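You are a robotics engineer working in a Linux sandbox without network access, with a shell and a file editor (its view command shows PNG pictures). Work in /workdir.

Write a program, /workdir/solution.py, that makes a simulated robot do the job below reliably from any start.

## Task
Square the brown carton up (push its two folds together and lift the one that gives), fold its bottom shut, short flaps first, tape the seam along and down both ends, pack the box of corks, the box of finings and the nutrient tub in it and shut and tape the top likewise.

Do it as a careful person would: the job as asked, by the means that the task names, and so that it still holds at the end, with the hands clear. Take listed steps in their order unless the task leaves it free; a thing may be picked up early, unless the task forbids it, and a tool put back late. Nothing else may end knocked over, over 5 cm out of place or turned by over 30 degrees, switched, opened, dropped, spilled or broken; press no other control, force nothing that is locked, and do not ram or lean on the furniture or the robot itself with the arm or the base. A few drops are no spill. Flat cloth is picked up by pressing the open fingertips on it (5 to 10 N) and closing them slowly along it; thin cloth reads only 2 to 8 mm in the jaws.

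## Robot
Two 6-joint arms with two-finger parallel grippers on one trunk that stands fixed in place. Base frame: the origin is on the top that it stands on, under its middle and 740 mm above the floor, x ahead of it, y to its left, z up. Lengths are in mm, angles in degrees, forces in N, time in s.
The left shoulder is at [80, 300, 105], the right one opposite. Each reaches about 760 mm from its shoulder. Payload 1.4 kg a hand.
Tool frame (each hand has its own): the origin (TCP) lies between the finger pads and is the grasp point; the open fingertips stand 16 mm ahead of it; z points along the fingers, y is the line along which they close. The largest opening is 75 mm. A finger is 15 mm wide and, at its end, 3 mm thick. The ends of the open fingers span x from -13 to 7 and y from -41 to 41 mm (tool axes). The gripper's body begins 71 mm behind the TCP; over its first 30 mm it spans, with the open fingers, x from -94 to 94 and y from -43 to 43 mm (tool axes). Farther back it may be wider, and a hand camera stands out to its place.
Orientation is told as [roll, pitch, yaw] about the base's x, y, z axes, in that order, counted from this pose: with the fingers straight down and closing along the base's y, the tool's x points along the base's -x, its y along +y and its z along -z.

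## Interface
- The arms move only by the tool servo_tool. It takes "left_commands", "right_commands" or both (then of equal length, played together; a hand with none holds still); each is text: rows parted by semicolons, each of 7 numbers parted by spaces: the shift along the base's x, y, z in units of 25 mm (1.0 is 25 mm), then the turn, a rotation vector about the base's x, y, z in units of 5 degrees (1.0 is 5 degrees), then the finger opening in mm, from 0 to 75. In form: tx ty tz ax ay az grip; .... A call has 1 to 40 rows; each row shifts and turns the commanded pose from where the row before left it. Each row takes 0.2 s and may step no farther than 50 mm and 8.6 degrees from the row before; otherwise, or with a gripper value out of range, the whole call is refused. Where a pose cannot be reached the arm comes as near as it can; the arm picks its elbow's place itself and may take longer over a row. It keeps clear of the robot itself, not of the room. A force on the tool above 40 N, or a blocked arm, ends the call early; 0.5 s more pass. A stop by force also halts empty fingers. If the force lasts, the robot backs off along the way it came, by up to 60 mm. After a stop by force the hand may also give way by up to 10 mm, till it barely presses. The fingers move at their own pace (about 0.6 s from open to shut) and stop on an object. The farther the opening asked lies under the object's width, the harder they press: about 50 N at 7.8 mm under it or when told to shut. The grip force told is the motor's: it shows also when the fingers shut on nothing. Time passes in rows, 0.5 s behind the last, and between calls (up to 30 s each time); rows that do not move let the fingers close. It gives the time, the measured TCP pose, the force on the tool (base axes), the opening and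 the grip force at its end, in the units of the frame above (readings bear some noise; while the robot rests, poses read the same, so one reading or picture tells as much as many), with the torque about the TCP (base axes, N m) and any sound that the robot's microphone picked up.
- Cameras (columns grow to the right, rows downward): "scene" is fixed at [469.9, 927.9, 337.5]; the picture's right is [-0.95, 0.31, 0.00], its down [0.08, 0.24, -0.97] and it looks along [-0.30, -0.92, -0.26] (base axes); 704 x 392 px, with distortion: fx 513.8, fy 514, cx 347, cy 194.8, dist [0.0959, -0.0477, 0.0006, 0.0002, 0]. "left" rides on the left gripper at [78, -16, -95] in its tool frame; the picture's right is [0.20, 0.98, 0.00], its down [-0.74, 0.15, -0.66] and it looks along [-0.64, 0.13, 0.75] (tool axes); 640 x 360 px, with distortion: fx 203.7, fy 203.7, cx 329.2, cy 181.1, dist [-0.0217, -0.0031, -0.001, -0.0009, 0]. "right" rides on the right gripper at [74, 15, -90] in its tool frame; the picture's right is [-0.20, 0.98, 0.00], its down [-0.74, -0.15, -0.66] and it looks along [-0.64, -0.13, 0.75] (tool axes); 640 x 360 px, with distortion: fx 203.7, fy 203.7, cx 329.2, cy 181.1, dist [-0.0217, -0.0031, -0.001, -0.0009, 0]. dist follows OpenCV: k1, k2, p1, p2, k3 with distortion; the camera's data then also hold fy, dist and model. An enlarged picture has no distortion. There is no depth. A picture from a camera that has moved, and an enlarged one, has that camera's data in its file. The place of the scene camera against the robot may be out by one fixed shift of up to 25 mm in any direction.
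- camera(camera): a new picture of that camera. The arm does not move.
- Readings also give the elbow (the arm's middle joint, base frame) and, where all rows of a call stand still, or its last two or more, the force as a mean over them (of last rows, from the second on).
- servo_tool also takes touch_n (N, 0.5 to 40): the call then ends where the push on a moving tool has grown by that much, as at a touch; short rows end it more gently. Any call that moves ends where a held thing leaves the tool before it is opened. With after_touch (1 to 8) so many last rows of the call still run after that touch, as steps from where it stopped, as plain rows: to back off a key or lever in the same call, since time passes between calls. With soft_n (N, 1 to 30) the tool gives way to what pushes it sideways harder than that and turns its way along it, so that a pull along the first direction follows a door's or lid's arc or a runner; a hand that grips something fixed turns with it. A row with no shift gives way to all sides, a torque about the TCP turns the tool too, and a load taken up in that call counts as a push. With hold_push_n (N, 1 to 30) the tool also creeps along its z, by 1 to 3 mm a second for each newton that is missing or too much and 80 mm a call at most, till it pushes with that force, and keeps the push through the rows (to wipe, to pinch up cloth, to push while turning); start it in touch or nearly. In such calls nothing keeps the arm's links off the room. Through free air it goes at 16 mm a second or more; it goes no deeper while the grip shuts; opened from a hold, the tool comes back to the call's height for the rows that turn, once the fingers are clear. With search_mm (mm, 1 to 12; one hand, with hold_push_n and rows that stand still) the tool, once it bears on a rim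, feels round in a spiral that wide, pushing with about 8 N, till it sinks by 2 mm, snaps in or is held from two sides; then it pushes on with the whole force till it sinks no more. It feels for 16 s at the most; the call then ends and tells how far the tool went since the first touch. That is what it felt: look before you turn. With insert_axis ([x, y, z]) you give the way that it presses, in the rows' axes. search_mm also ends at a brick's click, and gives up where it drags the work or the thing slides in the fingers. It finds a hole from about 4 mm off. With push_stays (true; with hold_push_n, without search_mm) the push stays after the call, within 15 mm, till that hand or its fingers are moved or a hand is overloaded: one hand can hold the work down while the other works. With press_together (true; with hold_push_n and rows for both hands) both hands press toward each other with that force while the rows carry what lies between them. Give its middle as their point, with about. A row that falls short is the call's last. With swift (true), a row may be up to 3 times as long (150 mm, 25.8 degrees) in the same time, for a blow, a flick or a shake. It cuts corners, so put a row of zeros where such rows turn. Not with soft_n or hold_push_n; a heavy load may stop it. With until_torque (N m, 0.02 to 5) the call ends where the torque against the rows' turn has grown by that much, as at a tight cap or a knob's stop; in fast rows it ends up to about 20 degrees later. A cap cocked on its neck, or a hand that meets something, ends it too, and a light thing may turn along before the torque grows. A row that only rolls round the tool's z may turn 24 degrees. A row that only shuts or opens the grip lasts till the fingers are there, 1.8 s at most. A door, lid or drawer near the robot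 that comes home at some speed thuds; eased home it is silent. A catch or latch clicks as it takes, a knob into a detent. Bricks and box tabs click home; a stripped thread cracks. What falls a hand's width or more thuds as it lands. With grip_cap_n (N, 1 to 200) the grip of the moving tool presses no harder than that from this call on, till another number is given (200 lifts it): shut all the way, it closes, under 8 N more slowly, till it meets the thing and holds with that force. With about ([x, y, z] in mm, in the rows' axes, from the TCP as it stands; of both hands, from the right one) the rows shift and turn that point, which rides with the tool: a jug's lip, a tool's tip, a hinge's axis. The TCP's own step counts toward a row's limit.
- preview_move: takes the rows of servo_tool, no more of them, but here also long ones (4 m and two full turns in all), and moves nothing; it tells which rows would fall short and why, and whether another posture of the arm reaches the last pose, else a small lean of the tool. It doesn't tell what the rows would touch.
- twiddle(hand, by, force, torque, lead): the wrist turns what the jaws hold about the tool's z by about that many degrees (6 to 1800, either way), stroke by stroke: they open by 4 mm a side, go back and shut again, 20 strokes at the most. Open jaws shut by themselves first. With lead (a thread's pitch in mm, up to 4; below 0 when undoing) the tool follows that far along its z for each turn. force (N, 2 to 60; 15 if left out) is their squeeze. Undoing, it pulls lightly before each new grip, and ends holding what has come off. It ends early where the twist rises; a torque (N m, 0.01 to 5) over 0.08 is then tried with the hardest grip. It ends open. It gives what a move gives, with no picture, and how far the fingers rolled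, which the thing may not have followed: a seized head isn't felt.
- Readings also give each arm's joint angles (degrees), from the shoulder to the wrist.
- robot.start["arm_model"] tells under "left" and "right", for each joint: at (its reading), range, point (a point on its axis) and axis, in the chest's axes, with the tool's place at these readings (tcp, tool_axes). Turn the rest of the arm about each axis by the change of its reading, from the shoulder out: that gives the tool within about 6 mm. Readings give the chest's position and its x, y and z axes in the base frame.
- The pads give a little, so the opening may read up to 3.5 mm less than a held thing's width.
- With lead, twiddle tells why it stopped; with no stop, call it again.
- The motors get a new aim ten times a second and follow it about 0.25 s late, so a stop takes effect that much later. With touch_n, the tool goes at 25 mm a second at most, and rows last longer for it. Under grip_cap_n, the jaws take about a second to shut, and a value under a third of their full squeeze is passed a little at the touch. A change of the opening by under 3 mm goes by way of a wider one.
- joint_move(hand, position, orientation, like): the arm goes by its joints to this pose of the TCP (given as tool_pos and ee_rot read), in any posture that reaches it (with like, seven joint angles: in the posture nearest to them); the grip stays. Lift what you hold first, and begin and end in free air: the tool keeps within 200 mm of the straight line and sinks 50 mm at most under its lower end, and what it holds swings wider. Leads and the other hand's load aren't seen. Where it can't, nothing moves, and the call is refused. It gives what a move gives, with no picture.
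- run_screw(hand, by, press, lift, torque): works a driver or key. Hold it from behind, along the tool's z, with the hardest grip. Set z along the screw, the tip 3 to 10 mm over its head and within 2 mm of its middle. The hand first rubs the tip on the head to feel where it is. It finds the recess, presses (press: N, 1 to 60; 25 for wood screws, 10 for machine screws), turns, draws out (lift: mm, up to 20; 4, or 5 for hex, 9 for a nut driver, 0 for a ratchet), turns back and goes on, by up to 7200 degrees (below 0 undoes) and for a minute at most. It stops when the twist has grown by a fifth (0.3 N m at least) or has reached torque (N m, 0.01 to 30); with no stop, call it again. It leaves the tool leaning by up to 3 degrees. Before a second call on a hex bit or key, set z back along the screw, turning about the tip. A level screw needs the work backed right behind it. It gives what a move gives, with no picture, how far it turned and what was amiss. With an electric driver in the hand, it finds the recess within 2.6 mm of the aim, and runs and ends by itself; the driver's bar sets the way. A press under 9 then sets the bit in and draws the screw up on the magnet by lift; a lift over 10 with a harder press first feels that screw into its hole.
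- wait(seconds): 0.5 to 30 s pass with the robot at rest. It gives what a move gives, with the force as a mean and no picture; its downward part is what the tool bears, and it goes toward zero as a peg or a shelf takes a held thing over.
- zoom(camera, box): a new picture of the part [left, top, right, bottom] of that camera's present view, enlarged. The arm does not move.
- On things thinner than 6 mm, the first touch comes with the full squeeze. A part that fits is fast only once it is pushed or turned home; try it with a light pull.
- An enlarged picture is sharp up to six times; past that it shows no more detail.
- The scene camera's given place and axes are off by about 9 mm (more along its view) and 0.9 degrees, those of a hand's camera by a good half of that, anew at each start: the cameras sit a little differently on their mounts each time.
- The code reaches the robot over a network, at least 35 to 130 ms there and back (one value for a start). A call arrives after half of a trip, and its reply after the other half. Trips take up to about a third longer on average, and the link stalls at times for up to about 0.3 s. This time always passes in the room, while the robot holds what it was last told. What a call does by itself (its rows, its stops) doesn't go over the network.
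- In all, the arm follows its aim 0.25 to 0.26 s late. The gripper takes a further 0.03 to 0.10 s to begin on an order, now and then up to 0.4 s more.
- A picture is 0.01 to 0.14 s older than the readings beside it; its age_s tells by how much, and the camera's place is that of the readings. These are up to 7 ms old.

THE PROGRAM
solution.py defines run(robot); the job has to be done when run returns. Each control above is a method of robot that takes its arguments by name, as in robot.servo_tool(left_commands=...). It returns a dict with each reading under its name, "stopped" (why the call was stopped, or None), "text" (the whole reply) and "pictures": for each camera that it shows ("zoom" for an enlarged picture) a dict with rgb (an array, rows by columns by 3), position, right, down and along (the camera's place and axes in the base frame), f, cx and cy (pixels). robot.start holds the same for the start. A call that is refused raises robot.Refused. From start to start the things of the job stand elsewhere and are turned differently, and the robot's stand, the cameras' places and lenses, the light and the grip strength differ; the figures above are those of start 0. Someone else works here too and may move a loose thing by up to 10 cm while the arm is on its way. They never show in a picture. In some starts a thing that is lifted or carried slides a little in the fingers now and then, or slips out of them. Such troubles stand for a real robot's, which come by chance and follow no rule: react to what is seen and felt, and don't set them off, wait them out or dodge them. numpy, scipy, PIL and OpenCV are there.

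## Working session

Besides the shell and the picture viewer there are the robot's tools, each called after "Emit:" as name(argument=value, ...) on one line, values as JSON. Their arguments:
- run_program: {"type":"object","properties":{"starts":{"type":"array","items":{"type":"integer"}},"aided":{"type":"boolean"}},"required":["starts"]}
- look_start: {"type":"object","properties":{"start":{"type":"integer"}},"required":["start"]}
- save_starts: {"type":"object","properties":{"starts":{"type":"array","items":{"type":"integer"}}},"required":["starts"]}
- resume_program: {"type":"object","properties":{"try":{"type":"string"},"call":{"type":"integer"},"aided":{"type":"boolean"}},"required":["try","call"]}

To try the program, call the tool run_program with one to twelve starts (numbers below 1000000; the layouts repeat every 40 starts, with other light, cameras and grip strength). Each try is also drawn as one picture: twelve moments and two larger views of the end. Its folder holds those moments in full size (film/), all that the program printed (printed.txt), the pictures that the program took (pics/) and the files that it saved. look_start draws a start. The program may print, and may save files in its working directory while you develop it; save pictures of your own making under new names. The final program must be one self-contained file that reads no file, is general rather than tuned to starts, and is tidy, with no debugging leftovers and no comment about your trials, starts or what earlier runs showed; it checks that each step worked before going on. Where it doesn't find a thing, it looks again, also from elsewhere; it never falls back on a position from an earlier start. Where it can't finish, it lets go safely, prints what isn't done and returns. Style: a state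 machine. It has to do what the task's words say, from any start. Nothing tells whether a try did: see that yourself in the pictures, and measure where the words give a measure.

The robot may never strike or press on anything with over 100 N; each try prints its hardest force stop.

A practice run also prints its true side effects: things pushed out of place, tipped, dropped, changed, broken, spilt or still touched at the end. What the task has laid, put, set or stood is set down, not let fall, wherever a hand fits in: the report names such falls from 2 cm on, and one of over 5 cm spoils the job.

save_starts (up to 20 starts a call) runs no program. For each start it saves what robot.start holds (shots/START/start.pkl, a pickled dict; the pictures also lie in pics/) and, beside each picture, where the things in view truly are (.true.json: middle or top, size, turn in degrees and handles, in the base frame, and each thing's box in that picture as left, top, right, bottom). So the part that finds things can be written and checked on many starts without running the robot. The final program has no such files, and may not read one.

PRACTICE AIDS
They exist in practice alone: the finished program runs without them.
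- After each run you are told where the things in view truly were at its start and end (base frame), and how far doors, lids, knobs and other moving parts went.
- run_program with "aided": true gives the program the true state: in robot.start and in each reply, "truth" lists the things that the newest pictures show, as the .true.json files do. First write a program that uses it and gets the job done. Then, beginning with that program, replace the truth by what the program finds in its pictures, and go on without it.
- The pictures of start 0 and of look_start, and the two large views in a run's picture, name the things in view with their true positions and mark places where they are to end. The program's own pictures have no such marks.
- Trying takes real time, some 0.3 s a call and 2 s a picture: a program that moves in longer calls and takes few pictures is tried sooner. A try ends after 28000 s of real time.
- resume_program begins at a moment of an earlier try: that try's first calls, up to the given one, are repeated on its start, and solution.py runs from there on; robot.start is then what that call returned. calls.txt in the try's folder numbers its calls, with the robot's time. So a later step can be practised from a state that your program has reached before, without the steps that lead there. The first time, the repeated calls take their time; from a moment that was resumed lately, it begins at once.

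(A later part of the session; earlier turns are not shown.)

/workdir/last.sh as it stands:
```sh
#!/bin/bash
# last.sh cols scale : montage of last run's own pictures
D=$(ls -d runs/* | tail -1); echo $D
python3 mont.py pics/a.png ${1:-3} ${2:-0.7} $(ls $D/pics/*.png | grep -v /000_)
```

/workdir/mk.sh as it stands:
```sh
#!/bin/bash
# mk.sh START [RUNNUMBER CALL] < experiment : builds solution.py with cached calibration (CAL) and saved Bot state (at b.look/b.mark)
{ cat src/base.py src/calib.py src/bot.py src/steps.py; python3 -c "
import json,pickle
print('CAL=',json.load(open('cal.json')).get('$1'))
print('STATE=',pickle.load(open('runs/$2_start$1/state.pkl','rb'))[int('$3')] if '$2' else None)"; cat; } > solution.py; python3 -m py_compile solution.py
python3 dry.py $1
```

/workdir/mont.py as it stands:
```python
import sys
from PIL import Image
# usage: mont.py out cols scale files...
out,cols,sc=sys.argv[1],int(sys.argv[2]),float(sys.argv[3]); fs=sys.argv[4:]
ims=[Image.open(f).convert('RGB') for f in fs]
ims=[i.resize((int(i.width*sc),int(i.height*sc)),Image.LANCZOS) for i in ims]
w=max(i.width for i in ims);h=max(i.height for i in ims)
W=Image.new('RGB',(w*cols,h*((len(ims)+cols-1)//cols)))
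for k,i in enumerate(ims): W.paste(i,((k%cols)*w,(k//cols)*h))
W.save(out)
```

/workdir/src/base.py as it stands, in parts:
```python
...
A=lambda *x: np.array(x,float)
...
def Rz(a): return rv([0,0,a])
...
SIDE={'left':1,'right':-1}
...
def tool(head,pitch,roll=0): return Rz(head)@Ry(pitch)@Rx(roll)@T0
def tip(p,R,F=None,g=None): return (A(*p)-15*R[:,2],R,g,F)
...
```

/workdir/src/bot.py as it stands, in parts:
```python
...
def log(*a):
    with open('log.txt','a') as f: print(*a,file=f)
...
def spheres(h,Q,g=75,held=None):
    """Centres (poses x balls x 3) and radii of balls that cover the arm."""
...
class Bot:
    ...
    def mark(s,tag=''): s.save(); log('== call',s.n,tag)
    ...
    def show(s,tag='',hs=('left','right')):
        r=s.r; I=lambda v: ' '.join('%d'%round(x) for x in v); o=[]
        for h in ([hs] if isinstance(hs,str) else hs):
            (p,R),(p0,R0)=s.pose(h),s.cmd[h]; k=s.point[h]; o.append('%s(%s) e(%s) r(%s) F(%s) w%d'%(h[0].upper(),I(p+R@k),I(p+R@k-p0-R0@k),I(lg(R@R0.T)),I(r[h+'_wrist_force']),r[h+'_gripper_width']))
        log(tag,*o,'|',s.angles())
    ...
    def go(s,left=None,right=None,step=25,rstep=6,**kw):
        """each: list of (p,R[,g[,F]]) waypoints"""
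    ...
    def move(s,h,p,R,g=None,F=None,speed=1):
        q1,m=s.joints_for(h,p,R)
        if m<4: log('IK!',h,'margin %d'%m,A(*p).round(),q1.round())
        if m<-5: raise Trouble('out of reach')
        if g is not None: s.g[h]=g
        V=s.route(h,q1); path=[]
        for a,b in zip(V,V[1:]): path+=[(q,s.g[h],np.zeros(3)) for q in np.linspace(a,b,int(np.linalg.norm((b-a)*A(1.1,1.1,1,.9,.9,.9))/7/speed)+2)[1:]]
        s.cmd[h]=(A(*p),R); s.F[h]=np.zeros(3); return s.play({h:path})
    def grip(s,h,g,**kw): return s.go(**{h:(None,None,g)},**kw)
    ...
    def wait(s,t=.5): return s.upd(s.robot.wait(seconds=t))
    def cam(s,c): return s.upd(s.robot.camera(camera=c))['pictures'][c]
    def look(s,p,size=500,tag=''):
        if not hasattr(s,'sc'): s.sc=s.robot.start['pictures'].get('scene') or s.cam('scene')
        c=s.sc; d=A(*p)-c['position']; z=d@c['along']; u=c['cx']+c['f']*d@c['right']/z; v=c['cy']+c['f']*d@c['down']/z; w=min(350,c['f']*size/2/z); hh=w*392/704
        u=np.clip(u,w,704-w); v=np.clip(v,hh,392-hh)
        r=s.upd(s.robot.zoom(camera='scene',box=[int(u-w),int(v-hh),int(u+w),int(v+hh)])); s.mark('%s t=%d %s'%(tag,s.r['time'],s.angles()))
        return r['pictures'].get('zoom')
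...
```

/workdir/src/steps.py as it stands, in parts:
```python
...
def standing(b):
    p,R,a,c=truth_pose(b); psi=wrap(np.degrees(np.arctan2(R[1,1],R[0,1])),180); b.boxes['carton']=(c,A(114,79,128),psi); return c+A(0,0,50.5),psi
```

```bash
cd /workdir && cat src/base.py src/bot.py
```

```text
import numpy as np, json, time, pickle, cv2
from scipy.spatial.transform import Rotation as Rot
np.set_printoptions(precision=1,suppress=True,linewidth=200)
DOWN=np.diag([-1.,1,-1])
A=lambda *x: np.array(x,float)
def rv(v): return Rot.from_rotvec(np.radians(v)).as_matrix()
def lg(R): return np.degrees(Rot.from_matrix(R).as_rotvec())
def Rx(a): return rv([a,0,0])
def Ry(a): return rv([0,a,0])
def Rz(a): return rv([0,0,a])
def unit(v): v=np.array(v,float); return v/np.linalg.norm(v)
def cs(a): return np.cos(np.radians(a))
def sn(a): return np.sin(np.radians(a))
def frame(z,x):
    z=unit(z); x=unit(np.array(x,float)-z*np.dot(x,z)); return np.c_[x,np.cross(z,x),z]
SIDE={'left':1,'right':-1}
LO=A(-148,-88,-88,-88,-88,-118); HI=A(148,118,85,88,88,118)
T0=np.array([[0,0,1],[0,1,0],[-1,0,0.]])
def ik(h,p,R):
    W=np.array(p)-166.3*R[:,2]-44*R[:,0]-A(60,300*SIDE[h],105)
    a1=np.arctan2(W[1],W[0]); c,s=np.cos(a1),np.sin(a1)
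    M=np.array([[c,s,0],[-s,c,0],[0,0,1]])@R
    a5=np.arcsin(np.clip(M[1,2],-1,1)); ph=np.arctan2(-M[2,2],M[0,2])
    a6=np.arctan2(M[1,0],M[1,1])
    r=np.hypot(W[0],W[1])-20-74*np.cos(ph); z=W[2]+74*np.sin(ph)
    d=np.hypot(r,z); L1=264; L2=252.24
    e=np.arccos(np.clip((d*d-L1*L1-L2*L2)/(2*L1*L2),-1,1))
    a2=np.arctan2(r,z)-np.arctan2(L2*np.sin(e),L1+L2*np.cos(e))
    a3=e-np.arctan2(245,60)
    q=np.degrees([a1,a2,a3,ph-a2-a3,a5,a6])
    return q,min((q-LO).min(),(HI-q).min(),(L1+L2-d)/2)
def joints(r,h):
    q=r[h+'_joint angles']; s=SIDE[h]
    return A(-s*q[0],q[1],q[3]-90,q[4],s*(q[5]-90),-s*q[6])
def fk(h,q,full=False):
    p=A(60,300*SIDE[h],105); R=Rz(q[0]); P=[p]; AX=[R[:,2]]
    p=p+R@A(20,0,0); R=R@Ry(q[1]); P+=[p]; AX+=[R[:,1]]
    p=p+R@A(0,0,264); R=R@Ry(q[2]); P+=[p]; AX+=[R[:,1]]
    p=p+R@A(245,0,60); R=R@Ry(q[3]); P+=[p]; AX+=[R[:,1]]
    p=p+R@A(74,0,0); R=R@Rz(q[4]); P+=[p]; AX+=[R[:,2]]
    R=R@Rx(q[5]); P+=[p]; AX+=[R[:,0]]
    p=p+R@A(166.3,0,-44)
    return (p,R@T0,P,AX) if full else (p,R@T0)
def pose(r,h): return np.array(r[h+'_tool_pos'],float), Rot.from_euler('xyz',r[h+'_ee_rot'],degrees=True).as_matrix()@DOWN
def rpy(R): return Rot.from_matrix(R@DOWN).as_euler('xyz',degrees=True)
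def tool(head,pitch,roll=0): return Rz(head)@Ry(pitch)@Rx(roll)@T0
def tip(p,R,F=None,g=None): return (A(*p)-15*R[:,2],R,g,F)
def wrap(a,n=360): return (a+n/2)%n-n/2
def hull(h,g):
    g=g/2; k=-16*SIDE[h]
    P=[(7,g+3,15),(-7,g+3,15),(7,g+10,-10),(-32,g+6,-10),(7,g+24,-36),(-55,g+24,-34),(-90,g+24,-40),(7,42+.75*g,-55),(-92,42+.75*g,-55),(-92,43,-80),(5,43,-80),(-72,20,-130),(-16,20,-130),(-80,35,-190),(-8,35,-190)]
    return A(*[(x,s*y,z) for x,y,z in P for s in (1,-1)],(103,k+11,-105),(103,k-11,-105),(88,k+11,-90),(88,k-11,-90),(40,k/2,-108))
KP=A(80,80,80,10,10,10)
def log(*a):
    with open('log.txt','a') as f: print(*a,file=f)
class Trouble(Exception): pass
def spheres(h,Q,g=75,held=None):
    """Centres (poses x balls x 3) and radii of balls that cover the arm."""
    Q=np.radians(np.atleast_2d(Q)); turn=lambda k,a: Rot.from_rotvec(np.outer(Q[:,k],np.eye(3)[a])).as_matrix(); out=[]; rad=[]
    def add(p,R,balls): B=A(*balls); out.append(p[:,None]+np.einsum('nij,kj->nki',R,B[:,:3])); rad.append(B[:,3])
    R=turn(0,2); p=A(60,300*SIDE[h],105)+R@A(20,0,0); R=R@turn(1,1); add(p,R,[(0,0,z,38) for z in (110,160,210,264)])
    p=p+R@A(0,0,264); R=R@turn(2,1); add(p,R,[(x,0,60,36) for x in (45,95,145,195,245)])
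    p=p+R@A(245,0,60); R=R@turn(3,1); add(p,R,[(74,0,60,42),(35,0,35,35)])
    p=p+R@A(74,0,0); R=R@turn(4,2)@turn(5,0); add(p,R,[(x,0,0,34) for x in (-10,30,65)])
    p=p+R@A(166.3,0,-44); R=R@T0; w=g/2; k=-16*SIDE[h]
    add(p,R,[(x,s*y,z,r) for s in (1,-1) for x,y,z,r in ((0,w+1,9,7),(-8,w+4,-10,14),(-10,w+10,-35,17),(-40,w+10,-35,17),(-75,w+12,-50,18),(-10,25+1.5*w,-62,20),(-45,25+1.5*w,-62,20),(-76,25+1.5*w,-62,20))]+[(-10,0,-65,20),(-76,0,-65,20),(88,k,-105,19),(55,k,-108,10),(25,k,-108,10)]+list(held or []))
    return np.concatenate(out,1),np.concatenate(rad)
def box_distance(X,c,half,yaw):
    d=np.abs((X-c)@Rz(yaw))-half; return np.linalg.norm(np.maximum(d,0),axis=-1)+np.minimum(d.max(-1),0)
FIXED=[(A(0,0,-488),A(2000,2000,500),0),(A(0,0,30),A(55,55,50),0),(A(-15,0,400),A(40,25,500),0),(A(-650,0,0),A(500,2000,2000),0)]
class Bot:
    def __init__(s,robot,Y=None):
        s.robot=robot; s.r=robot.start; s.Y={h:np.array(Y[h]) if Y else np.zeros(27) for h in SIDE}
        if STATE: s.r=pickle.loads(STATE)['r']
        s.cmd={}; s.aim={}; s.F={}; s.q={}; s.dir={}; s.point={h:A(0,0,12) for h in SIDE}; s.load={h:(0,A(0,0,0)) for h in SIDE}
        for h in SIDE: s.reset(h)
        s.g={h:75 for h in SIDE}; s.held={h:None for h in SIDE}; s.boxes={}
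        s.T={}; s.n=-1; s.hist={}; s.mem={}
        if 'scene' in robot.start['pictures']: s.sc={k:v for k,v in robot.start['pictures']['scene'].items() if k!='rgb'}
        if STATE: s.__dict__.update(pickle.loads(STATE)); s.n-=1
        s.upd(robot.start); s.sync()
    def sync(s):
        for h in SIDE: s.cmd[h]=true_pose(h,s.q[h],s.Y[h])
    def save(s):
        s.hist[s.n]=pickle.dumps({**{k:v for k,v in s.__dict__.items() if k not in ('robot','hist','r')},'r':{k:v for k,v in s.r.items() if k not in ('pictures','truth')}})
        pickle.dump(s.hist,open('state.pkl','wb'))
    def mark(s,tag=''): s.save(); log('== call',s.n,tag)
    def reset(s,h): s.cmd[h]=s.pose(h); s.q[h]=joints(s.r,h); s.aim[h]=fk(h,s.q[h]); s.F[h]=np.zeros(3); s.dir[h]=np.zeros(6)
    def upd(s,r):
        s.n+=1
        for t in r.get('truth') or []: s.T[t['name'].replace('brown carton ','')]=t
        s.seen=[t['name'].replace('brown carton ','') for t in r.get('truth') or []]
        if 'left_tool_pos' in r: s.r=r
        for l in r['text'].split('\n'):
            if not l.startswith(('time','left_','right_','chest','taken','stops so far','left joints allow','right joints allow')) and 'times; it has' not in l and l.strip(): log('   >>',l[:250])
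        return r
    def pose(s,h): return true_pose(h,joints(s.r,h),s.Y[h])
    def show(s,tag='',hs=('left','right')):
        r=s.r; I=lambda v: ' '.join('%d'%round(x) for x in v); o=[]
        for h in ([hs] if isinstance(hs,str) else hs):
            (p,R),(p0,R0)=s.pose(h),s.cmd[h]; k=s.point[h]; o.append('%s(%s) e(%s) r(%s) F(%s) w%d'%(h[0].upper(),I(p+R@k),I(p+R@k-p0-R0@k),I(lg(R@R0.T)),I(r[h+'_wrist_force']),r[h+'_gripper_width']))
        log(tag,*o,'|',s.angles())
    def angles(s):
        o=[]
        for n,t in sorted(s.T.items()):
            if n not in s.seen or n in ('back wall',) or n=='right wall' and 'left wall' in s.seen: continue
            if 'now' in t and (abs(t['now'])>1.5): o.append(''.join(w[0] for w in n.split()[:2])+'=%d'%t['now'])
            elif n=='brown carton': o.append('C(%d %d %d) y%d t%d'%(*t['centre'],t['yaw'],t['tilt']))
            elif n=='inside': o.append('I(%d %d %d) y%d'%(*t['top'],t['yaw']))
        return ' '.join(o)
    def joints_for(s,h,p,R):
        q=read_joints(h,A(*p),R,s.Y[h]); return q,min((q-LO).min(),(HI-q).min(),q[2]+75)
    def go(s,left=None,right=None,step=25,rstep=6,**kw):
        """each: list of (p,R[,g[,F]]) waypoints"""
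        W={h:(w if isinstance(w,list) else [w]) for h,w in (('left',left),('right',right)) if w is not None}
        path={h:[] for h in W}; worst={h:(0,) for h in W}
        for k in range(max(len(w) for w in W.values())):
            seg={}; n=1
            for h,w in W.items():
                x=tuple(w[min(k,len(w)-1)])+(None,None); p0,R0=s.cmd[h]; p=p0 if x[0] is None else A(*x[0]); R=R0 if x[1] is None else x[1]
                if x[2] is not None: s.g[h]=x[2]
                F=np.zeros(3) if x[3] is None else A(*x[3])
                d=p-p0; a=lg(R@R0.T); seg[h]=(p0,R0,d,a,s.F[h],F); s.cmd[h]=(p,R)
                n=int(max(n,np.ceil(np.linalg.norm(d)/step-1e-6),np.ceil(np.linalg.norm(a)/rstep-1e-6),np.ceil(np.linalg.norm(F-s.F[h])/3))); s.F[h]=F
            for h,(p,R,d,a,F0,F1) in seg.items():
                for t in np.arange(1,n+1)/n:
                    q,m=s.joints_for(h,p+d*t,rv(a*t)@R); path[h].append((q,s.g[h],F0+(F1-F0)*t))
                    if m-4<worst[h][0]: worst[h]=(m-4,(p+d*t).round(),q.round())
        for h in W:
            if worst[h][0]<0: log('IK!',h,'margin %d'%(worst[h][0]+4),*worst[h][1:])
            if worst[h][0]<-14: s.sync(); raise Trouble('out of reach')
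            X,rad=spheres(h,[x[0] for x in path[h]],s.g[h]); z=(X[...,2]-rad)[:,rad>15].min()
            if z<6: log('LOW!',h,round(z))
        return s.play(path,**kw)
    def play(s,path,hold=0,ok=False,**kw):
        aims={h:[] for h in path}; N=max(len(w) for w in path.values())+hold
        for h,w in path.items():
            for q,g,F in w+w[-1:]*(N-len(w)):
                s.dir[h]=np.clip(s.dir[h]+(q-s.q[h])/.25,-1,1); s.q[h]=q
                p,R,P,AX=fk(h,q,True); pt=p+R@s.point[h]; mass,com=s.load[h]
                tq=np.array([(np.cross(pt-P[j],F)+np.cross(p+R@com-P[j],A(0,0,9.81*mass)))@AX[j] for j in range(6)])/1000
                tg=np.abs(gtorque(h,q)-tq)
                q=q+np.degrees(tq/KP)+FLEX*tq+s.dir[h]*(A(.38,.28,.28,.6,.7,.8)+A(.11,.11,.11,.3,.3,.3)*tg)-A(0,0,.22,0,0,0)
                aims[h].append((*fk(h,np.clip(q,LO+.5,HI-.5)),g))
        rows={h:[] for h in path}
        for i in range(N):
            d={h:np.r_[(aims[h][i][0]-s.aim[h][0])/25,lg(aims[h][i][1]@s.aim[h][1].T)/5] for h in path}
            n=int(max(max(np.linalg.norm(v[:3])/1.95,np.linalg.norm(v[3:])/1.7) for v in d.values()))+1
            for h in path: rows[h]+=[' '.join('%.5f'%v for v in [*(d[h]/n),aims[h][i][2]])]*n; s.aim[h]=aims[h][i][:2]
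        for i in range(0,len(rows[h]),40):
            r=s.upd(s.robot.servo_tool(**{h+'_commands':';'.join(rows[h][i:i+40]) for h in path},**kw))
            if r['stopped'] or 'out of reach' in r['text']:
                for h in path: s.reset(h)
                if not ok: raise Trouble('stopped')
                return r
        return r
    def clearance(s,h,Q):
        o='left' if h=='right' else 'right'; true=lambda k,Q: np.atleast_2d(Q)+s.Y[k][:6]
        X,rad=spheres(h,true(h,Q),s.g[h],s.held[h]); X=X+s.Y[h][12:15]; Z,zr=spheres(o,true(o,s.q[o]),s.g[o],s.held[o]); Z=Z[0]+s.Y[o][12:15]
        d=np.min([box_distance(X,*k) for k in FIXED+list(s.boxes.values())],0)
        d=np.minimum(d,(np.linalg.norm(X[:,:,None]-Z,axis=-1)-zr).min(-1)-15)
        own=np.minimum(box_distance(X[:,11:],A(60,300*SIDE[h],60),A(50,45,85),0),(np.linalg.norm(X[:,11:,None]-X[:,None,:4],axis=-1)-38).min(-1))
        d[:,11:]=np.minimum(d[:,11:],own+5)
        return (d-rad).min(1)
    def route(s,h,q1):
        q0=s.q[h]; wt=A(7,7,6,5.8,5.8,5.8); dist=lambda a,b: np.linalg.norm((a-b)*wt,axis=-1); c0,c1=s.clearance(h,[q0,q1])
        def free(a,b):
            Q=np.linspace(a,b,int(dist(a,b)/18)+2)
            return (s.clearance(h,Q)>np.minimum(22,np.minimum(c0-3+.1*dist(Q,q0),c1-3+.1*dist(Q,q1)))).all()
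        if free(q0,q1): return [q0,q1]
        rng=np.random.default_rng(0); t=rng.uniform(0,1,(400,1)).round(1)
        V=np.clip(q0+(q1-q0)*t+rng.normal(0,1,(400,6))*rng.uniform(3,35,(400,1)),np.maximum(LO+8,A(-100,-50,-65,-99,-75,-200)),np.minimum(HI-8,A(100,99,99,99,75,200)))
        V=V[s.clearance(h,V)>22]; V=V[np.argsort(dist(V,q0)+dist(V,q1))][:150]; first=[]; last=[]
        for v in V:
            a,b=free(q0,v),free(v,q1)
            if a and b: return [q0,v,q1]
            first+=[v]*int(a); last+=[v]*int(b)
            for u,w in ([(v,w) for w in last[:6]] if a else [(u,v) for u in first[:6]] if b else []):
                if free(u,w): return [q0,u,w,q1]
        log('ROUTE!',h,c0,c1); raise Trouble('no way')
    def move(s,h,p,R,g=None,F=None,speed=1):
        q1,m=s.joints_for(h,p,R)
        if m<4: log('IK!',h,'margin %d'%m,A(*p).round(),q1.round())
        if m<-5: raise Trouble('out of reach')
        if g is not None: s.g[h]=g
        V=s.route(h,q1); path=[]
        for a,b in zip(V,V[1:]): path+=[(q,s.g[h],np.zeros(3)) for q in np.linspace(a,b,int(np.linalg.norm((b-a)*A(1.1,1.1,1,.9,.9,.9))/7/speed)+2)[1:]]
        s.cmd[h]=(A(*p),R); s.F[h]=np.zeros(3); return s.play({h:path})
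    def grip(s,h,g,**kw): return s.go(**{h:(None,None,g)},**kw)
    def rel(s,h,d,**kw): return s.go(**{h:(s.cmd[h][0]+d,None)},**kw)
    def wait(s,t=.5): return s.upd(s.robot.wait(seconds=t))
    def cam(s,c): return s.upd(s.robot.camera(camera=c))['pictures'][c]
    def look(s,p,size=500,tag=''):
        if not hasattr(s,'sc'): s.sc=s.robot.start['pictures'].get('scene') or s.cam('scene')
        c=s.sc; d=A(*p)-c['position']; z=d@c['along']; u=c['cx']+c['f']*d@c['right']/z; v=c['cy']+c['f']*d@c['down']/z; w=min(350,c['f']*size/2/z); hh=w*392/704
        u=np.clip(u,w,704-w); v=np.clip(v,hh,392-hh)
        r=s.upd(s.robot.zoom(camera='scene',box=[int(u-w),int(v-hh),int(u+w),int(v+hh)])); s.mark('%s t=%d %s'%(tag,s.r['time'],s.angles()))
        return r['pictures'].get('zoom')
def run(robot):
    b=Bot(robot,CAL)
    try: main(b)
    except Trouble as e: log('TROUBLE!',e); b.show(); b.look((330,0,120),700)
```

```bash
cd /workdir && cat src/steps.py src/calib.py dry.py lib.py
```

```text
def truth_pose(b):
    """front wall frame: x to bottom flaps, y A->B, z inward"""
    T={n:b.T[n] for n in b.seen}; a=T['left wall']['now'] if 'left wall' in T else T['right wall']['now'] if 'right wall' in T else 180-b.T['back wall']['now']
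    d=A(0,cs(a),sn(a)); n=A(0,sn(a),-cs(a)); o=A(0,0,2); M={'front':A(0,0,0),'left':o+A(0,-110,0)+75*d-2*n,'right':o+A(0,110,0)+75*d+2*n,'back':2*o+150*d}; X=[]; Y=[]
    for k,t in T.items():
        w=k.split()
        if k=='brown carton': X.append(M['front']); Y.append(t['centre'])
        elif k=='inside': X.append(A(44.5,0,77)); Y.append(t['top'])
        elif w[-1]=='wall': X.append(M[w[0]]); Y.append(t['centre'])
        elif w[-1]=='flap': X.append(M[w[0]]+A((47 if w[0] in('left','right') else 50.5)*(1 if w[1]=='bottom' else -1),0,0)); Y.append(t['pivot'])
    X=A(*X); Y=A(*Y); R=Rot.align_vectors(Y-Y.mean(0),X-X.mean(0))[0].as_matrix(); p=Y.mean(0)-R@X.mean(0)
    return p,R,a,p+R@(o+75*d)
def lying(b): p,R,a,c=truth_pose(b); return A(*p[:2],12),np.degrees(np.arctan2(R[1,1],R[0,1]))
def park(b,only=None):
    for n,dst in (('nutrient tub',(400,-480)),('box of finings',(320,-480)),('box of corks',(230,-480))):
        if only and only not in n: continue
        t=b.T[n]; p=A(*t['centre']); R=Rz(-90 if 'tub' in n else t['yaw']%180-180)@DOWN; p[2]+=8
        b.go(right=[(p+A(0,0,90),R,75),(p,R)],step=35,rstep=8); b.grip('right',0,grip_cap_n=20)
        d=A(*dst,p[2]-12); b.go(right=[(p+A(0,0,90),R),(d+A(0,0,100),R),(d,R)],step=25); b.grip('right',75,grip_cap_n=200); b.rel('right',A(0,0,100))
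def drag(b,C1,y1):
    C,y0=lying(b)
    at=lambda t,v: C+(C1-C)*t+Rz(y0+(y1-y0)*t-90)@A(*v)
    def both(t,z,n=0,f=0): return {h:tip(at(t,v)+A(0,0,z),tool(-25*SIDE[h],85),A(0,0,-n)+f*unit(at(t+.01,v)-at(t,v)),0) for h,v in (('left',(30,220,11)),('right',(0,-70,8)))}
    b.go(**both(0,50),step=40); b.go(**both(0,0),step=15); b.go(**both(0,0,6))
    w=[both(t,0,6,3) for t in (.1,.25,.5,.75,1)]+[both(1,0,6,3)]*2
    b.show('press'); b.go(**{h:[x[h] for x in w] for h in SIDE},step=14); b.show('dragged'); w=[both(1,0),both(1,15),both(1,70)]
    b.go(**{h:[x[h] for x in w] for h in SIDE},step=14); b.look(C1,600)
def square(b):
    C,yaw=lying(b); Q=Rz(yaw-90); W=lambda *v: C+Q@A(*v)
    RR=tool(min(yaw,102),31,90); RL=lambda pt: tool(yaw-180,pt)
    b.go(left=tip(W(0,280,50),RL(60),None,60),right=tip(W(0,-130,60),RR),rstep=8)
    b.go(left=tip(W(0,280,3),RL(60)),right=tip(W(0,-125,-1),RR),step=15,hold=1); b.show('down')
    def arc(a,f,pt=58): return dict(right=tip(W(0,-116,0),RR,Q@A(0,f*.9,-3)),left=tip(W(0,121+150*cs(a)+2*sn(a),150*sn(a)-4-8*sn(a)),RL(pt),Q@A(0,-f,0)))
    for a,f in ((2,3),(2.5,10),(3,17),(4.5,23),(7,25),(12,24),(18,18),(28,11),(45,6)):
        b.go(**arc(a,f),step=6)
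    b.show('lifted')
    for a,pt in ((65,50),(90,45),(115,45),(133,45)):
        b.go(**arc(a,3,pt),step=10)
    b.show('over'); b.look(W(0,0,60),600); b.wait(3)
    b.go(left=[arc(a,0,45)['left'] for a in (115,100,85,70)],right=[tip(W(0,-116,0),RR)]*3+[tip(W(0,-150,15),RR)],step=15); b.show('free')
    b.go(right=(A(400,-330,130),tool(30,70)),left=tip(W(0,150,50),RL(45)),step=35,rstep=8)
    K=W(330,114,0); b.go(left=[tip(K+Rz(a)@Q@A(-330,0,45),Rz(a)@RL(45)) for a in (0,5,10,16,10)],step=12); b.look(W(0,-60,60),600)
def stand(b,C1,psi):
    t=b.T['back wall']; yaw=lying(b)[1]; Q=Rz(yaw-90); p=A(*t['centre'])+Q@A(111,20,0); R=tool(yaw+90+56,0,-90)
    b.boxes['carton']=(A(*t['centre'][:2],90),A(130,130,80),yaw-90); b.rel('left',Q@A(0,30,30))
    b.move('left',p+Q@A(50,0,0),R,40)
    b.go(left=(p,R),step=15); b.grip('left',0); b.show('grip','left'); b.look(p,600)
    Q1=Rz(psi+90)@Ry(-90); p1=C1+A(0,0,128)+Q1@A(111,20,77); w=[]
    for t in np.linspace(0,1,10):
        th=90*t; x=p+(p1-p)*t; x[2]=12+239*sn(th)+(p[2]-12)*cs(th)+8
        w.append((x,Rz(yaw-90+(psi+180-yaw)*t)@Ry(-th)@Q.T@R))
    b.load['left']=(.09,A(0,0,0))
    b.go(left=w[:6],step=15,rstep=5); b.show('mid','left'); b.look(p1-A(0,0,80),600)
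    b.go(left=w[6:],step=15,rstep=5); b.show('up','left'); b.look(p1-A(0,0,80),600)
    b.load['left']=(0,A(0,0,0))
    b.go(left=(p1-A(0,0,2),None),step=5); b.show('set','left'); b.grip('left',50); b.rel('left',A(0,0,50)); b.look(p1-A(0,0,80),600)
def standing(b):
    p,R,a,c=truth_pose(b); psi=wrap(np.degrees(np.arctan2(R[1,1],R[0,1])),180); b.boxes['carton']=(c,A(114,79,128),psi); return c+A(0,0,50.5),psi
import scipy.sparse as sparse
MOUNT={'left':(A(78,-16,-95.5),rv([-34.38,-28.08,74.67])),'right':(A(78,16,-95),rv([-29.48,-36.15,96.78]))}
TIPS=A([5,-38.5,13.8],[5,38.5,13.8])
FLEX=A(0,.04,.07,.15,.2,0); PLAY=A(0,.04,.03,.05,.18,0)
def gtorque(h,q):
    p,R,P,AX=fk(h,q,True)
    ms=[(2,1.47,(P[1]+P[2])/2),(3,.98,(P[2]+P[3])/2),(4,.47,P[3]*.25+P[4]*.75+AX[4]*45),(5,.4,P[4]+R[:,2]*5),(6,.75,P[4]+R[:,2]*75)]
    return np.array([sum(m*((c[0]-P[j][0])*AX[j][1]-(c[1]-P[j][1])*AX[j][0]) for k,m,c in ms if k>j) for j in range(6)])*.00981
def joint_err(y,tq): return y[:6]+(FLEX+y[15:21])*tq+(PLAY+y[21:27])*np.tanh(tq/.1)
def true_pose(h,q,y,tq=None):
    p,R=fk(h,q+joint_err(y,gtorque(h,q) if tq is None else tq)); return p+y[12:15],R
def cam_pose(h,q,y,tq=None):
    p,R=true_pose(h,q,y,tq); return p+R@(MOUNT[h][0]+y[6:9]),R@rv(y[9:12])@MOUNT[h][1]
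def read_joints(h,p,R,y):
    q=ik(h,p-y[12:15],R)[0]; return q-joint_err(y,gtorque(h,q))
def lens(c,X):
    x=X[...,0]/X[...,2]; y=X[...,1]/X[...,2]
    if 'dist' in c:
        k1,k2,p1,p2,k3=c['dist']; r=np.minimum(x*x+y*y,5); s=1+k1*r+k2*r*r+k3*r**3
        x,y=x*s+2*p1*x*y+p2*(r+2*x*x),y*s+p1*(r+2*y*y)+2*p2*x*y
    return np.stack([c['f']*x+c['cx'],c.get('fy',c['f'])*y+c['cy']],-1)
def rays(c,uv):
    K=np.array([[c['f'],0,c['cx']],[0,c.get('fy',c['f']),c['cy']],[0,0,1]])
    n=cv2.undistortPointsIter(np.array(uv,float).reshape(-1,1,2),K,np.array(c.get('dist',np.zeros(5)),float),None,None,(1,20,0)).reshape(-1,2)
    n=np.c_[n,np.ones(len(n))]; return n/np.linalg.norm(n,axis=1)[:,None]
def tip_pixels(h,c,y): return lens(c,(TIPS-MOUNT[h][0]-y[6:9])@(rv(y[9:12])@MOUNT[h][1]))
def find_tips(h,c,g):
    o=[]
    for u,v in tip_pixels(h,c,np.zeros(12)).astype(int):
        w=cv2.resize(g[v-35:v+40,u-40:u+40].astype(np.float32),None,fx=4,fy=4,interpolation=cv2.INTER_CUBIC)
        lo,hi=np.percentile(w,3),np.percentile(w,60)
        n,l,st,_=cv2.connectedComponentsWithStats((w<.5*(lo+hi)).astype(np.uint8)); k=1+np.argmax(st[1:,4])
        Y,X=np.nonzero(l==k); m=Y<Y.min()+8
        o.append([u-40+(X[m].mean()+.5)/4-.5,v-35+(Y[m].mean()+.5)/4-.5])
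    return np.array(o),.5*(lo+hi)
def calibrate(shots):
    """shots: (hand, joints, picture)"""
    N=27; n=len(shots); tips={}; mask={}; off={'left':0,'right':N}
    for h in SIDE:
        pics=[c for k,_,c in shots if k==h]; g=np.percentile([c['rgb'][...,0] for c in pics],75,axis=0)
        tips[h],level=find_tips(h,pics[0],g); tips[h]=(tips[h],pics[0])
        mask[h]=(1-cv2.dilate((g<level).astype(np.uint8),np.ones((13,13))))*255
    F=[]
    for h,q,c in shots:
        k,d=cv2.SIFT_create(1500,contrastThreshold=.015,enable_precise_upscale=True).detectAndCompute(cv2.cvtColor(c['rgb'],cv2.COLOR_RGB2GRAY),mask[h])
        F.append((rays(c,[x.pt for x in k]),np.sqrt(d/d.sum(1,keepdims=True))))
    TQ=[gtorque(h,q) for h,q,_ in shots]
    cam=lambda x,i: cam_pose(shots[i][0],shots[i][1],x[off[shots[i][0]]:][:N],TQ[i])
    x=np.zeros(2*N); C=[cam(x,i) for i in range(n)]; M=[]
    for i in range(n):
        for j in range(i):
            D=np.sqrt(np.maximum(0,2-2*F[i][1]@F[j][1].T)); a=D.argmin(1); two=np.partition(D,1,axis=1)[:,:2]
            I=np.nonzero((two[:,0]<.75*two[:,1])&(D.argmin(0)[a]==np.arange(len(a)))&(two[:,0]<.4))[0]
            u0,v0=F[i][0][I],F[j][0][a[I]]; u=u0@C[i][1].T; v=v0@C[j][1].T; t=unit(C[j][0]-C[i][0])
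            ok=(np.abs(epipolar(u,v,t))<.2)&(u@t>v@t-.15)
            M.append(np.c_[np.full((len(I),2),(i,j)),u0,v0][ok])
    M=np.vstack(M); I,J=M[:,0].astype(int),M[:,1].astype(int)
    sig=np.r_[.5,.4,.5,3,3,4,4,4,4,.4,.4,.3,30,30,30,1e-4,.02,.05,.1,.15,1e-4,1e-4,.03,.03,.05,.08,1e-4]
    def prior(h,y):
        q=A(-8*SIDE[h],22,-10,78,0,0)
        return np.r_[y/sig,(tip_pixels(h,tips[h][1],y)-tips[h][0]).ravel()/.5,(true_pose(h,q,y)[0]-fk(h,q)[0]-A(2,0,-1))/A(3,3,1.5)]
    for sc in (.06,.03,.015,.008,.004,.003,.002,.002):
        C=[cam(x,i) for i in range(n)]; G=np.zeros((6*n,2*N)); H0=np.zeros((2*N,2*N)); g0=np.zeros(2*N)
        for i in range(n):
            for k in off[shots[i][0]]+np.arange(N):
                y=x.copy(); y[k]+=1e-3; p,R=cam(y,i); G[6*i:6*i+6,k]=np.r_[p-C[i][0],np.radians(lg(R@C[i][1].T))]/1e-3
        for h,o in off.items():
            y=x[o:o+N]; r=prior(h,y); Jp=np.array([(prior(h,y+d)-r)/1e-3 for d in np.eye(N)*1e-3]); H0[o:o+N,o:o+N]=Jp@Jp.T; g0[o:o+N]=Jp@r
        P=np.array([c[0] for c in C]); R=np.array([c[1] for c in C])
        u=np.einsum('nij,nj->ni',R[I],M[:,2:5]); v=np.einsum('nij,nj->ni',R[J],M[:,5:8]); t=P[J]-P[I]
        e=epipolar(u,v,t); D=np.zeros((len(e),12))
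        for k,d in enumerate(np.eye(3)):
            D[:,6+k]=(epipolar(u,v,t+d*1e-3)-e)/1e-3; D[:,k]=-D[:,6+k]
            D[:,3+k]=(epipolar(u+1e-6*np.cross(d,u),v,t)-e)/1e-6; D[:,9+k]=(epipolar(u,v+1e-6*np.cross(d,v),t)-e)/1e-6
        Js=sparse.csr_matrix((D.ravel(),(np.repeat(np.arange(len(e)),12),np.c_[6*I[:,None]+np.arange(6),6*J[:,None]+np.arange(6)].ravel())),shape=(len(e),6*n))@G
        dx=np.zeros(2*N)
        for _ in range(5):
            ee=e+Js@dx; w=1/(1+(ee/sc)**2)**2/min(sc*2.5,.02)**2
            dx=-np.linalg.solve(Js.T@(Js*w[:,None])+H0,Js.T@(w*e)+g0)
        x=x+dx
    good=np.abs(ee)<.004; hands=np.array([SIDE[s[0]] for s in shots]); kind=hands[I]+hands[J]
    return {h:x[o:o+N] for h,o in off.items()},[int(good[kind==k].sum()) for k in (2,0,-2)],mask
def epipolar(u,v,t): return (np.cross(u,v)*t).sum(1)/np.sqrt((np.cross(t,u)**2).sum(1)+(np.cross(t,v)**2).sum(1))
import os,pickle,sys
src=open('/workdir/solution.py').read(); os.makedirs('/tmp/dry',exist_ok=True); os.chdir('/tmp/dry'); open('log.txt','w'); G={}; exec(src,G)
class Fake:
    Refused=Exception
    def __init__(s):
        s.start=pickle.load(open('/workdir/shots/%s/start.pkl'%sys.argv[1],'rb'))
        if G['STATE']: S=pickle.loads(G['STATE']); s.start.update(S['r'],truth=[S['T'][n] for n in S['seen']])
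        else:
            import json; s.start['truth']=sum((json.load(open('/workdir/shots/%s/pics/000_%s.true.json'%(sys.argv[1],c)))['things'] for c in ('left','right','scene')),[])
        s.start.update(text='',stopped=None)
    def __getattr__(s,n): return lambda **k: s.start
G['run'](Fake()); print('dry:',''.join(l for l in open('log.txt') if '!' in l) or 'ok')
exec(open('/workdir/src/base.py').read()); exec(open('/workdir/src/calib.py').read())
def tool(head,pitch,roll=0): return Rz(head)@Ry(pitch)@Rx(roll)@T0
def m(h,p,R,tag=''):
    q,mg=ik(h,A(*p),R); print(tag,h[0],A(*p).round(),q.round(),round(mg))
```

View /workdir/start0/pics/000_scene.png

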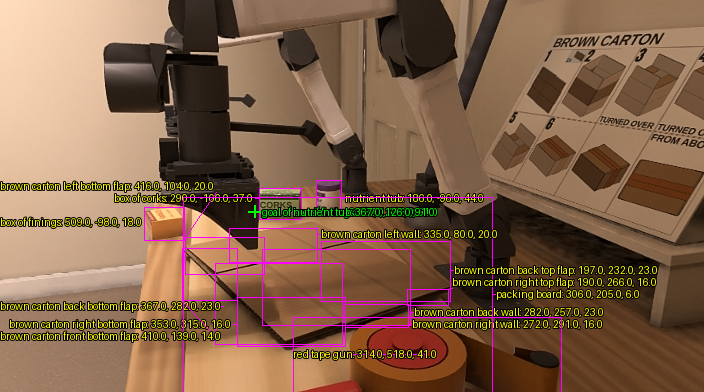

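```bash
cd /workdir && ls runs && cat runs/025_start11/log.txt | cut -c1-220 && sed -n '/^def main/,$p' solution.py && ls runs/025_start11 runs/025_start11/pics
```

```text
002_start1
004_start2
005_start2
006_start6
007_start28
008_start11
009_start11
009_start2
009_start3
010_start2
011_start2
011_start3
012_start2
013_start2
014_start11
015_start11
016_start11
017_start11
018_start11
019_start11
020_start11
021_start11
022_start11
023_start11
024_start11
025_start11
[327.   23.9 188.9] 5.73682385442612
== call 68 
near R(205 15 251) e(-2 3 -3) r(0 1 -2) F(-1 2 2) w0 | C(323 101 139) y-174 t90 lw=87
near R(224 18 242) e(-2 5 -1) r(1 1 -2) F(-1 -3 -4) w0 | C(333 102 139) y-175 t90 lw=85 rb=1
near R(244 17 219) e(-2 2 -2) r(0 1 -2) F(-2 -4 -3) w0 | C(361 103 139) y-175 t90 I(368 27 183) y-175 lw=84 rb=2
near R(257 19 203) e(0 3 11) r(1 -1 -2) F(-3 -5 2) w0 | C(375 104 138) y-175 t90 I(383 28 183) y-175 lw=84 rb=10
near R(259 22 175) e(3 6 8) r(1 -2 -2) F(-2 -2 5) w0 | C(405 107 138) y-174 t90 I(412 31 183) y-174 lw=83 rb=11
near R(267 26 160) e(10 9 13) r(2 -4 -2) F(-1 1 8) w0 | C(405 107 138) y-174 t90 I(412 31 183) y-174 lw=83 rb=25
near R(249 19 138) e(-2 3 4) r(0 0 -2) F(1 1 2) w0 | C(432 106 139) y-175 t90 I(438 30 183) y-175 lw=81 rb=8
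== call 76  t=148 C(432 106 139) y-175 t90 I(438 30 183) y-175 lw=81 rb=8
== call 79  t=155 C(432 106 139) y-175 t90 I(438 30 183) y-175 lw=81 rb=8
later R(173 12 279) e(-3 4 -2) r(1 1 -2) F(0 -2 -3) w0 | C(432 106 139) y-175 t90 I(438 30 183) y-175 lw=81 rb=8
== call 80 
def main(b):
    C,psi=standing(b); Q=Rz(psi); W=lambda *v: C+Q@A(*v); log(C,psi)
    b.go(left=(b.cmd['left'][0]+A(-25,0,45),Q@Ry(-15)@Q.T@b.cmd['left'][1])); b.move('left',A(330,280,200),tool(-30,50),0)
    R=lambda pt: tool(psi+15,pt)
    b.move('right',*tip(W(-145,0,80),R(40))[:2],0); b.mark()
    for x,z,pt in ((-118,64,40),(-100,52,45),(-80,30,55),(-70,0,65),(-70,-25,70),(-70,-45,72),(-75,-58,72)):
        b.go(right=tip(W(x,0,z),R(pt)),step=8,hold=1); b.show('near','right')
    b.look(C,500); b.wait(3)
    b.go(right=[tip(W(-75,0,0),R(65)),tip(W(-100,0,60),R(45)),tip(W(-150,0,90),R(40))],step=15); b.look(C,500); b.wait(10); b.show('later','right'); b.mark()
runs/025_start11:
calls.txt
film
film.png
log.txt
pics
printed.txt
solution.py
state.pkl

runs/025_start11/pics:
091_zoom.json
091_zoom.png
105_zoom.json
105_zoom.png
109_zoom.json
109_zoom.png
```

```bash
cd /workdir && ./last.sh 2 0.9
```

```text
runs/025_start11
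```

View /workdir/pics/a.png

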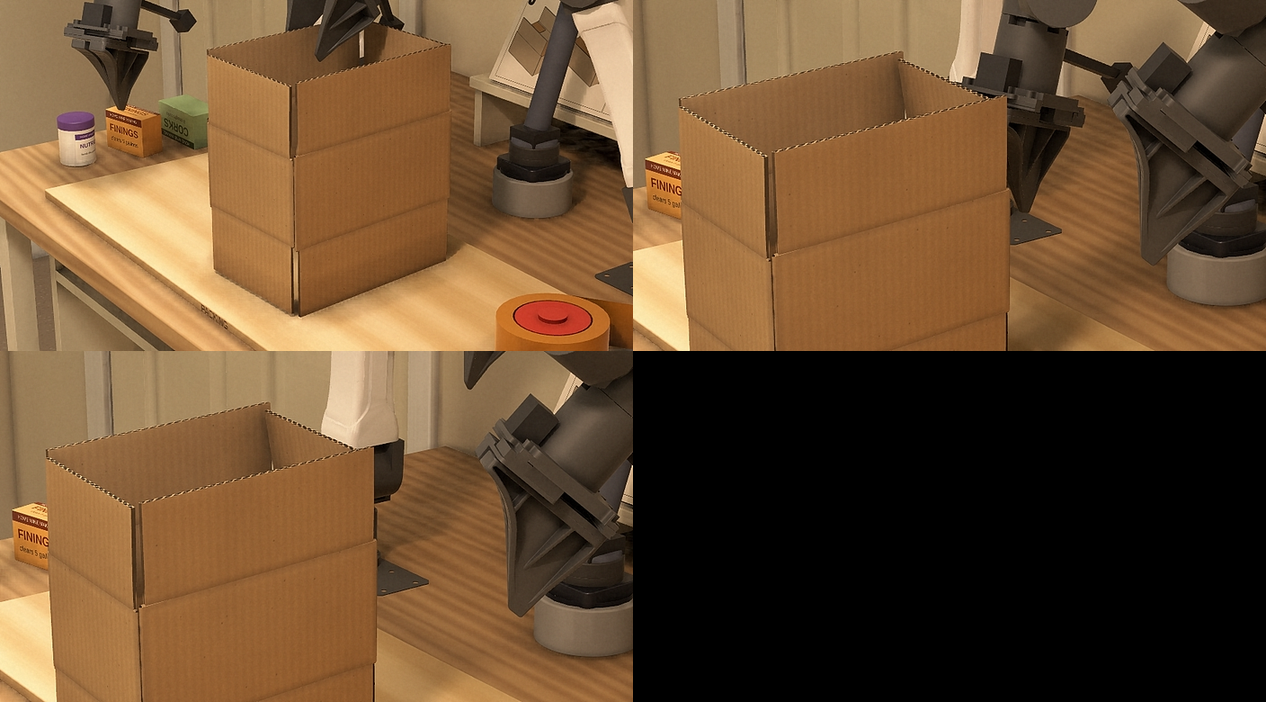

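```bash
cd /workdir && python3 - <<'E'
s=open('src/bot.py').read()
s=s.replace("""        return s.play(path,**kw)
    def play""","""        B={h:spheres(h,np.array([x[0] for x in path[h]] if h in W else [s.q[h]])+s.Y[h][:6],s.g[h],s.held[h]) for h in SIDE}; (X,r1),(Z,r2)=B.values()
        D=np.linalg.norm((X+s.Y['left'][12:15])[:,:,None]-(Z+s.Y['right'][12:15])[:,None],axis=-1)-r1[:,None]-r2
        if D.min()<8: log('NEAR!',round(D.min()),[int(k) for k in np.unravel_index(D.argmin(),D.shape)],[s.cmd[h][0].round() for h in SIDE])
        return s.play(path,**kw)
    def play""")
open('src/bot.py','w').write(s)
E
./mk.sh 11 025 68 <<'E'
def main(b):
    C,psi=A(327,23.9,188.9),5.7; Q=Rz(psi); W=lambda *v: C+Q@A(*v)
    R=lambda pt,hd=15: tool(psi+hd,pt)
    b.go(right=tip(W(-150,-60,90),R(40)))
    RL=tool(psi,36)
    b.move('left',W(-55,77,105),tool(psi,25),50)
    b.go(left=(W(-40,77,58),RL),step=12,hold=1); b.grip('left',0); b.show('pinch','left'); b.look(C,500)
    b.go(right=tip(W(-145,-15,72),R(40)))
    for x,z,pt in ((-118,60,40),(-100,56,45),(-80,45,50),(-60,20,58),(-55,-5,65),(-62,-28,70),(-70,-40,72),(-78,-48,72)):
        b.go(right=tip(W(x,-15,z),R(pt)),step=8,hold=1); b.show('near','right')
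    b.look(C,500); b.wait(3); b.show()
    b.go(right=[tip(W(-65,-15,0),R(65)),tip(W(-70,-20,60),R(50)),tip(W(-60,-30,100),R(40,30))],step=15); b.look(C,500); b.wait(5); b.show('later'); b.mark()
E
```

```text
dry: NEAR! -1 [1, 9, 21] [array([280.,  97., 247.]), array([173.,  -9., 271.])]
NEAR! -3 [1, 9, 21] [array([280.,  97., 247.]), array([200.,  -7., 259.])]
NEAR! -25 [2, 9, 9] [array([280.,  97., 247.]), array([219.,  -5., 256.])]
NEAR! -54 [2, 9, 9] [array([280.,  97., 247.]), array([240.,  -2., 245.])]
NEAR! -59 [1, 9, 9] [array([280.,  97., 247.]), array([261.,   0., 222.])]
NEAR! -34 [0, 9, 9] [array([280.,  97., 247.]), array([268.,   1., 197.])]
NEAR! -29 [2, 29, 9] [array([280.,  97., 247.]), array([262.,   1., 175.])]
NEAR! -35 [1, 29, 9] [array([280.,  97., 247.]), array([254.,   0., 163.])]
NEAR! -35 [0, 29, 9] [array([280.,  97., 247.]), array([247.,  -0., 155.])]
NEAR! -48 [6, 9, 9] [array([280.,  97., 247.]), array([261., -19., 299.])]
```

```bash
cd /workdir && ./mk.sh 11 025 68 <<'E'
def main(b):
    C,psi=A(327,23.9,188.9),5.7
    b.move('right',A(330,-290,250),tool(40,40),0)
    P=lambda C,psi,*v: C+Rz(psi)@A(*v)
    b.move('left',P(C,psi,-35,77,105),tool(psi,22),50)
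    b.go(left=(P(C,psi,-20,77,58),tool(psi,35)),step=12,hold=1); b.grip('left',0); b.show('pinch','left')
    C1,p1=A(320,0,188.9),-75
    b.go(left=[(P(C+(C1-C)*t,psi+(p1-psi)*t,-20,77,60),tool(psi+(p1-psi)*t,35)) for t in np.linspace(0,1,9)],step=12,rstep=4,hold=1); b.show('turned','left')
    b.grip('left',40); b.go(left=(P(C1,p1,-50,77,110),tool(p1,22)))
    b.go(left=(P(C1,p1,-170,0,100),tool(p1+15,35),0)); b.look(C1,500)
    C,psi=standing(b)
    if abs(psi-p1)>40: C,psi=C1,p1
    log(C,psi)
    def both(x,z,pt): return dict(left=tip(P(C,psi,-x,0,z),tool(psi+10,pt)),right=tip(P(C,psi,x,0,z),tool(psi+180-25,pt)))
    b.go(**both(140,62,40))
    for x,z,pt in ((118,60,40),(100,56,42),(80,45,45),(60,20,50),(55,-5,55),(62,-28,60),(70,-40,64),(76,-48,66)):
        b.go(**both(x,z,pt),step=8,hold=1); b.show('')
    b.look(C,500); b.wait(3); b.show()
    w=[both(*v) for v in ((65,0,55),(80,50,45),(130,90,35))]
    b.go(**{h:[x[h] for x in w] for h in SIDE},step=15); b.look(C,500); b.wait(5); b.show('later'); b.cam('left'); b.mark()
E
```

```text
dry: ok
```

Emit:
resume_program(try="025_start11", call=68, aided=true)

```text
start 11: the program ran to its end; ended at 188 s after 24 calls; force stops 0; side effects: none; picture: runs/026_start11/film.png
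truly, at the start (base frame, mm): brown carton middle [348.0, -25.0, 14.0], turned 89.0 degrees; box of corks middle [232.0, -215.0, 37.0], turned -86.0 degrees; brown carton inside top [392.0, -26.0, 91.0], turned 89.0 degrees; box of finings middle [322.0, -229.0, 40.0], turned 103.0 degrees; nutrient tub middle [421.0, -181.0, 44.0], turned -148.0 degrees; red tape gun middle [329.0, 363.0, 41.0], turned -176.0 degrees; brown carton right bottom flap middle [435.0, 159.0, 16.0], turned to -0.0 degrees (shut 90.0, open 0.0); brown carton right wall middle [350.0, 160.0, 16.0], turned to 2.0 degrees (shut 90.0, open 0.0); brown carton back wall middle [350.0, 125.0, 23.0], turned to 178.0 degrees (shut 90.0, open 0.0); brown carton back bottom flap middle [438.0, 124.0, 23.0], turned to 0.0 degrees (shut 90.0, open 0.0); brown carton back top flap middle [261.0, 126.0, 23.0], turned to 0.0 degrees (shut 90.0, open 0.0); brown carton left bottom flap middle [432.0, -61.0, 20.0], turned to 0.0 degrees (shut 90.0, open 0.0); brown carton left wall middle [347.0, -60.0, 20.0], turned to 2.0 degrees (shut 90.0, open 0.0); packing board middle [329.0, 50.0, 6.0], turned 89.0 degrees; brown carton left top flap middle [262.0, -59.0, 20.0], turned to 0.0 degrees (shut 90.0, open 0.0); brown carton front bottom flap middle [436.0, -26.0, 14.0], turned to 0.0 degrees (shut 90.0, open 0.0)
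truly, at the end (base frame, mm): brown carton middle [401.0, 10.0, 139.0], turned 105.0 degrees; box of corks middle [222.0, -473.0, 25.0], turned -88.0 degrees; brown carton inside top [327.0, -9.0, 183.0], turned 105.0 degrees; box of finings middle [308.0, -479.0, 28.0], turned 104.0 degrees; nutrient tub middle [394.0, -480.0, 32.0], turned -148.0 degrees; brown carton left bottom flap middle [346.0, -78.0, 192.0], turned to 79.1 degrees (shut 90.0, open 0.0); brown carton right bottom flap middle [305.0, 65.0, 194.0], turned to 77.3 degrees (shut 90.0, open 0.0); brown carton left wall middle [354.0, -115.0, 139.0], turned to 87.4 degrees (shut 90.0, open 0.0); brown carton right wall middle [297.0, 102.0, 139.0], turned to 87.4 degrees (shut 90.0, open 0.0); brown carton back bottom flap middle [250.0, -23.0, 227.0], turned to -1.5 degrees (shut 90.0, open 0.0); brown carton front bottom flap middle [402.0, 10.0, 227.0], turned to -1.5 degrees (shut 90.0, open 0.0); brown carton back wall middle [251.0, -23.0, 139.0], turned to 92.6 degrees (shut 90.0, open 0.0); brown carton left top flap middle [354.0, -115.0, 54.0], turned to 0.0 degrees (shut 90.0, open 0.0); brown carton right top flap middle [297.0, 102.0, 54.0], turned to -0.0 degrees (shut 90.0, open 0.0); brown carton back top flap middle [251.0, -23.0, 50.0], turned to -0.2 degrees (shut 90.0, open 0.0); brown carton front top flap middle [400.0, 10.0, 50.0], turned to 2.0 degrees (shut 90.0, open 0.0)
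truly, parts that move: brown carton right bottom flap turns from 90 (shut) to 0 (open) degrees: -0 at the start, -0 to 133.4 on the way, 77.3 at the end; brown carton right wall turns from 90 (shut) to 0 (open) degrees: 2 at the start, 2 to 87.5 on the way, 87.4 at the end; brown carton back wall turns from 90 (shut) to 0 (open) degrees: 178 at the start, 92.5 to 178 on the way, 92.6 at the end; brown carton back bottom flap turns from 90 (shut) to 0 (open) degrees: 0 at the start, -1.5 to 0 on the way, -1.5 at the end; brown carton back top flap turns from 90 (shut) to 0 (open) degrees: 0 at the start, -0.5 to 0.2 on the way, -0.2 at the end; brown carton left bottom flap turns from 90 (shut) to 0 (open) degrees: 0 at the start, 0 to 135.9 on the way, 79.1 at the end; brown carton left wall turns from 90 (shut) to 0 (open) degrees: 2 at the start, 2 to 87.5 on the way, 87.4 at the end; brown carton left top flap turns from 90 (shut) to 0 (open) degrees: 0 at the start, 0 to 0 on the way, 0 at the end
```

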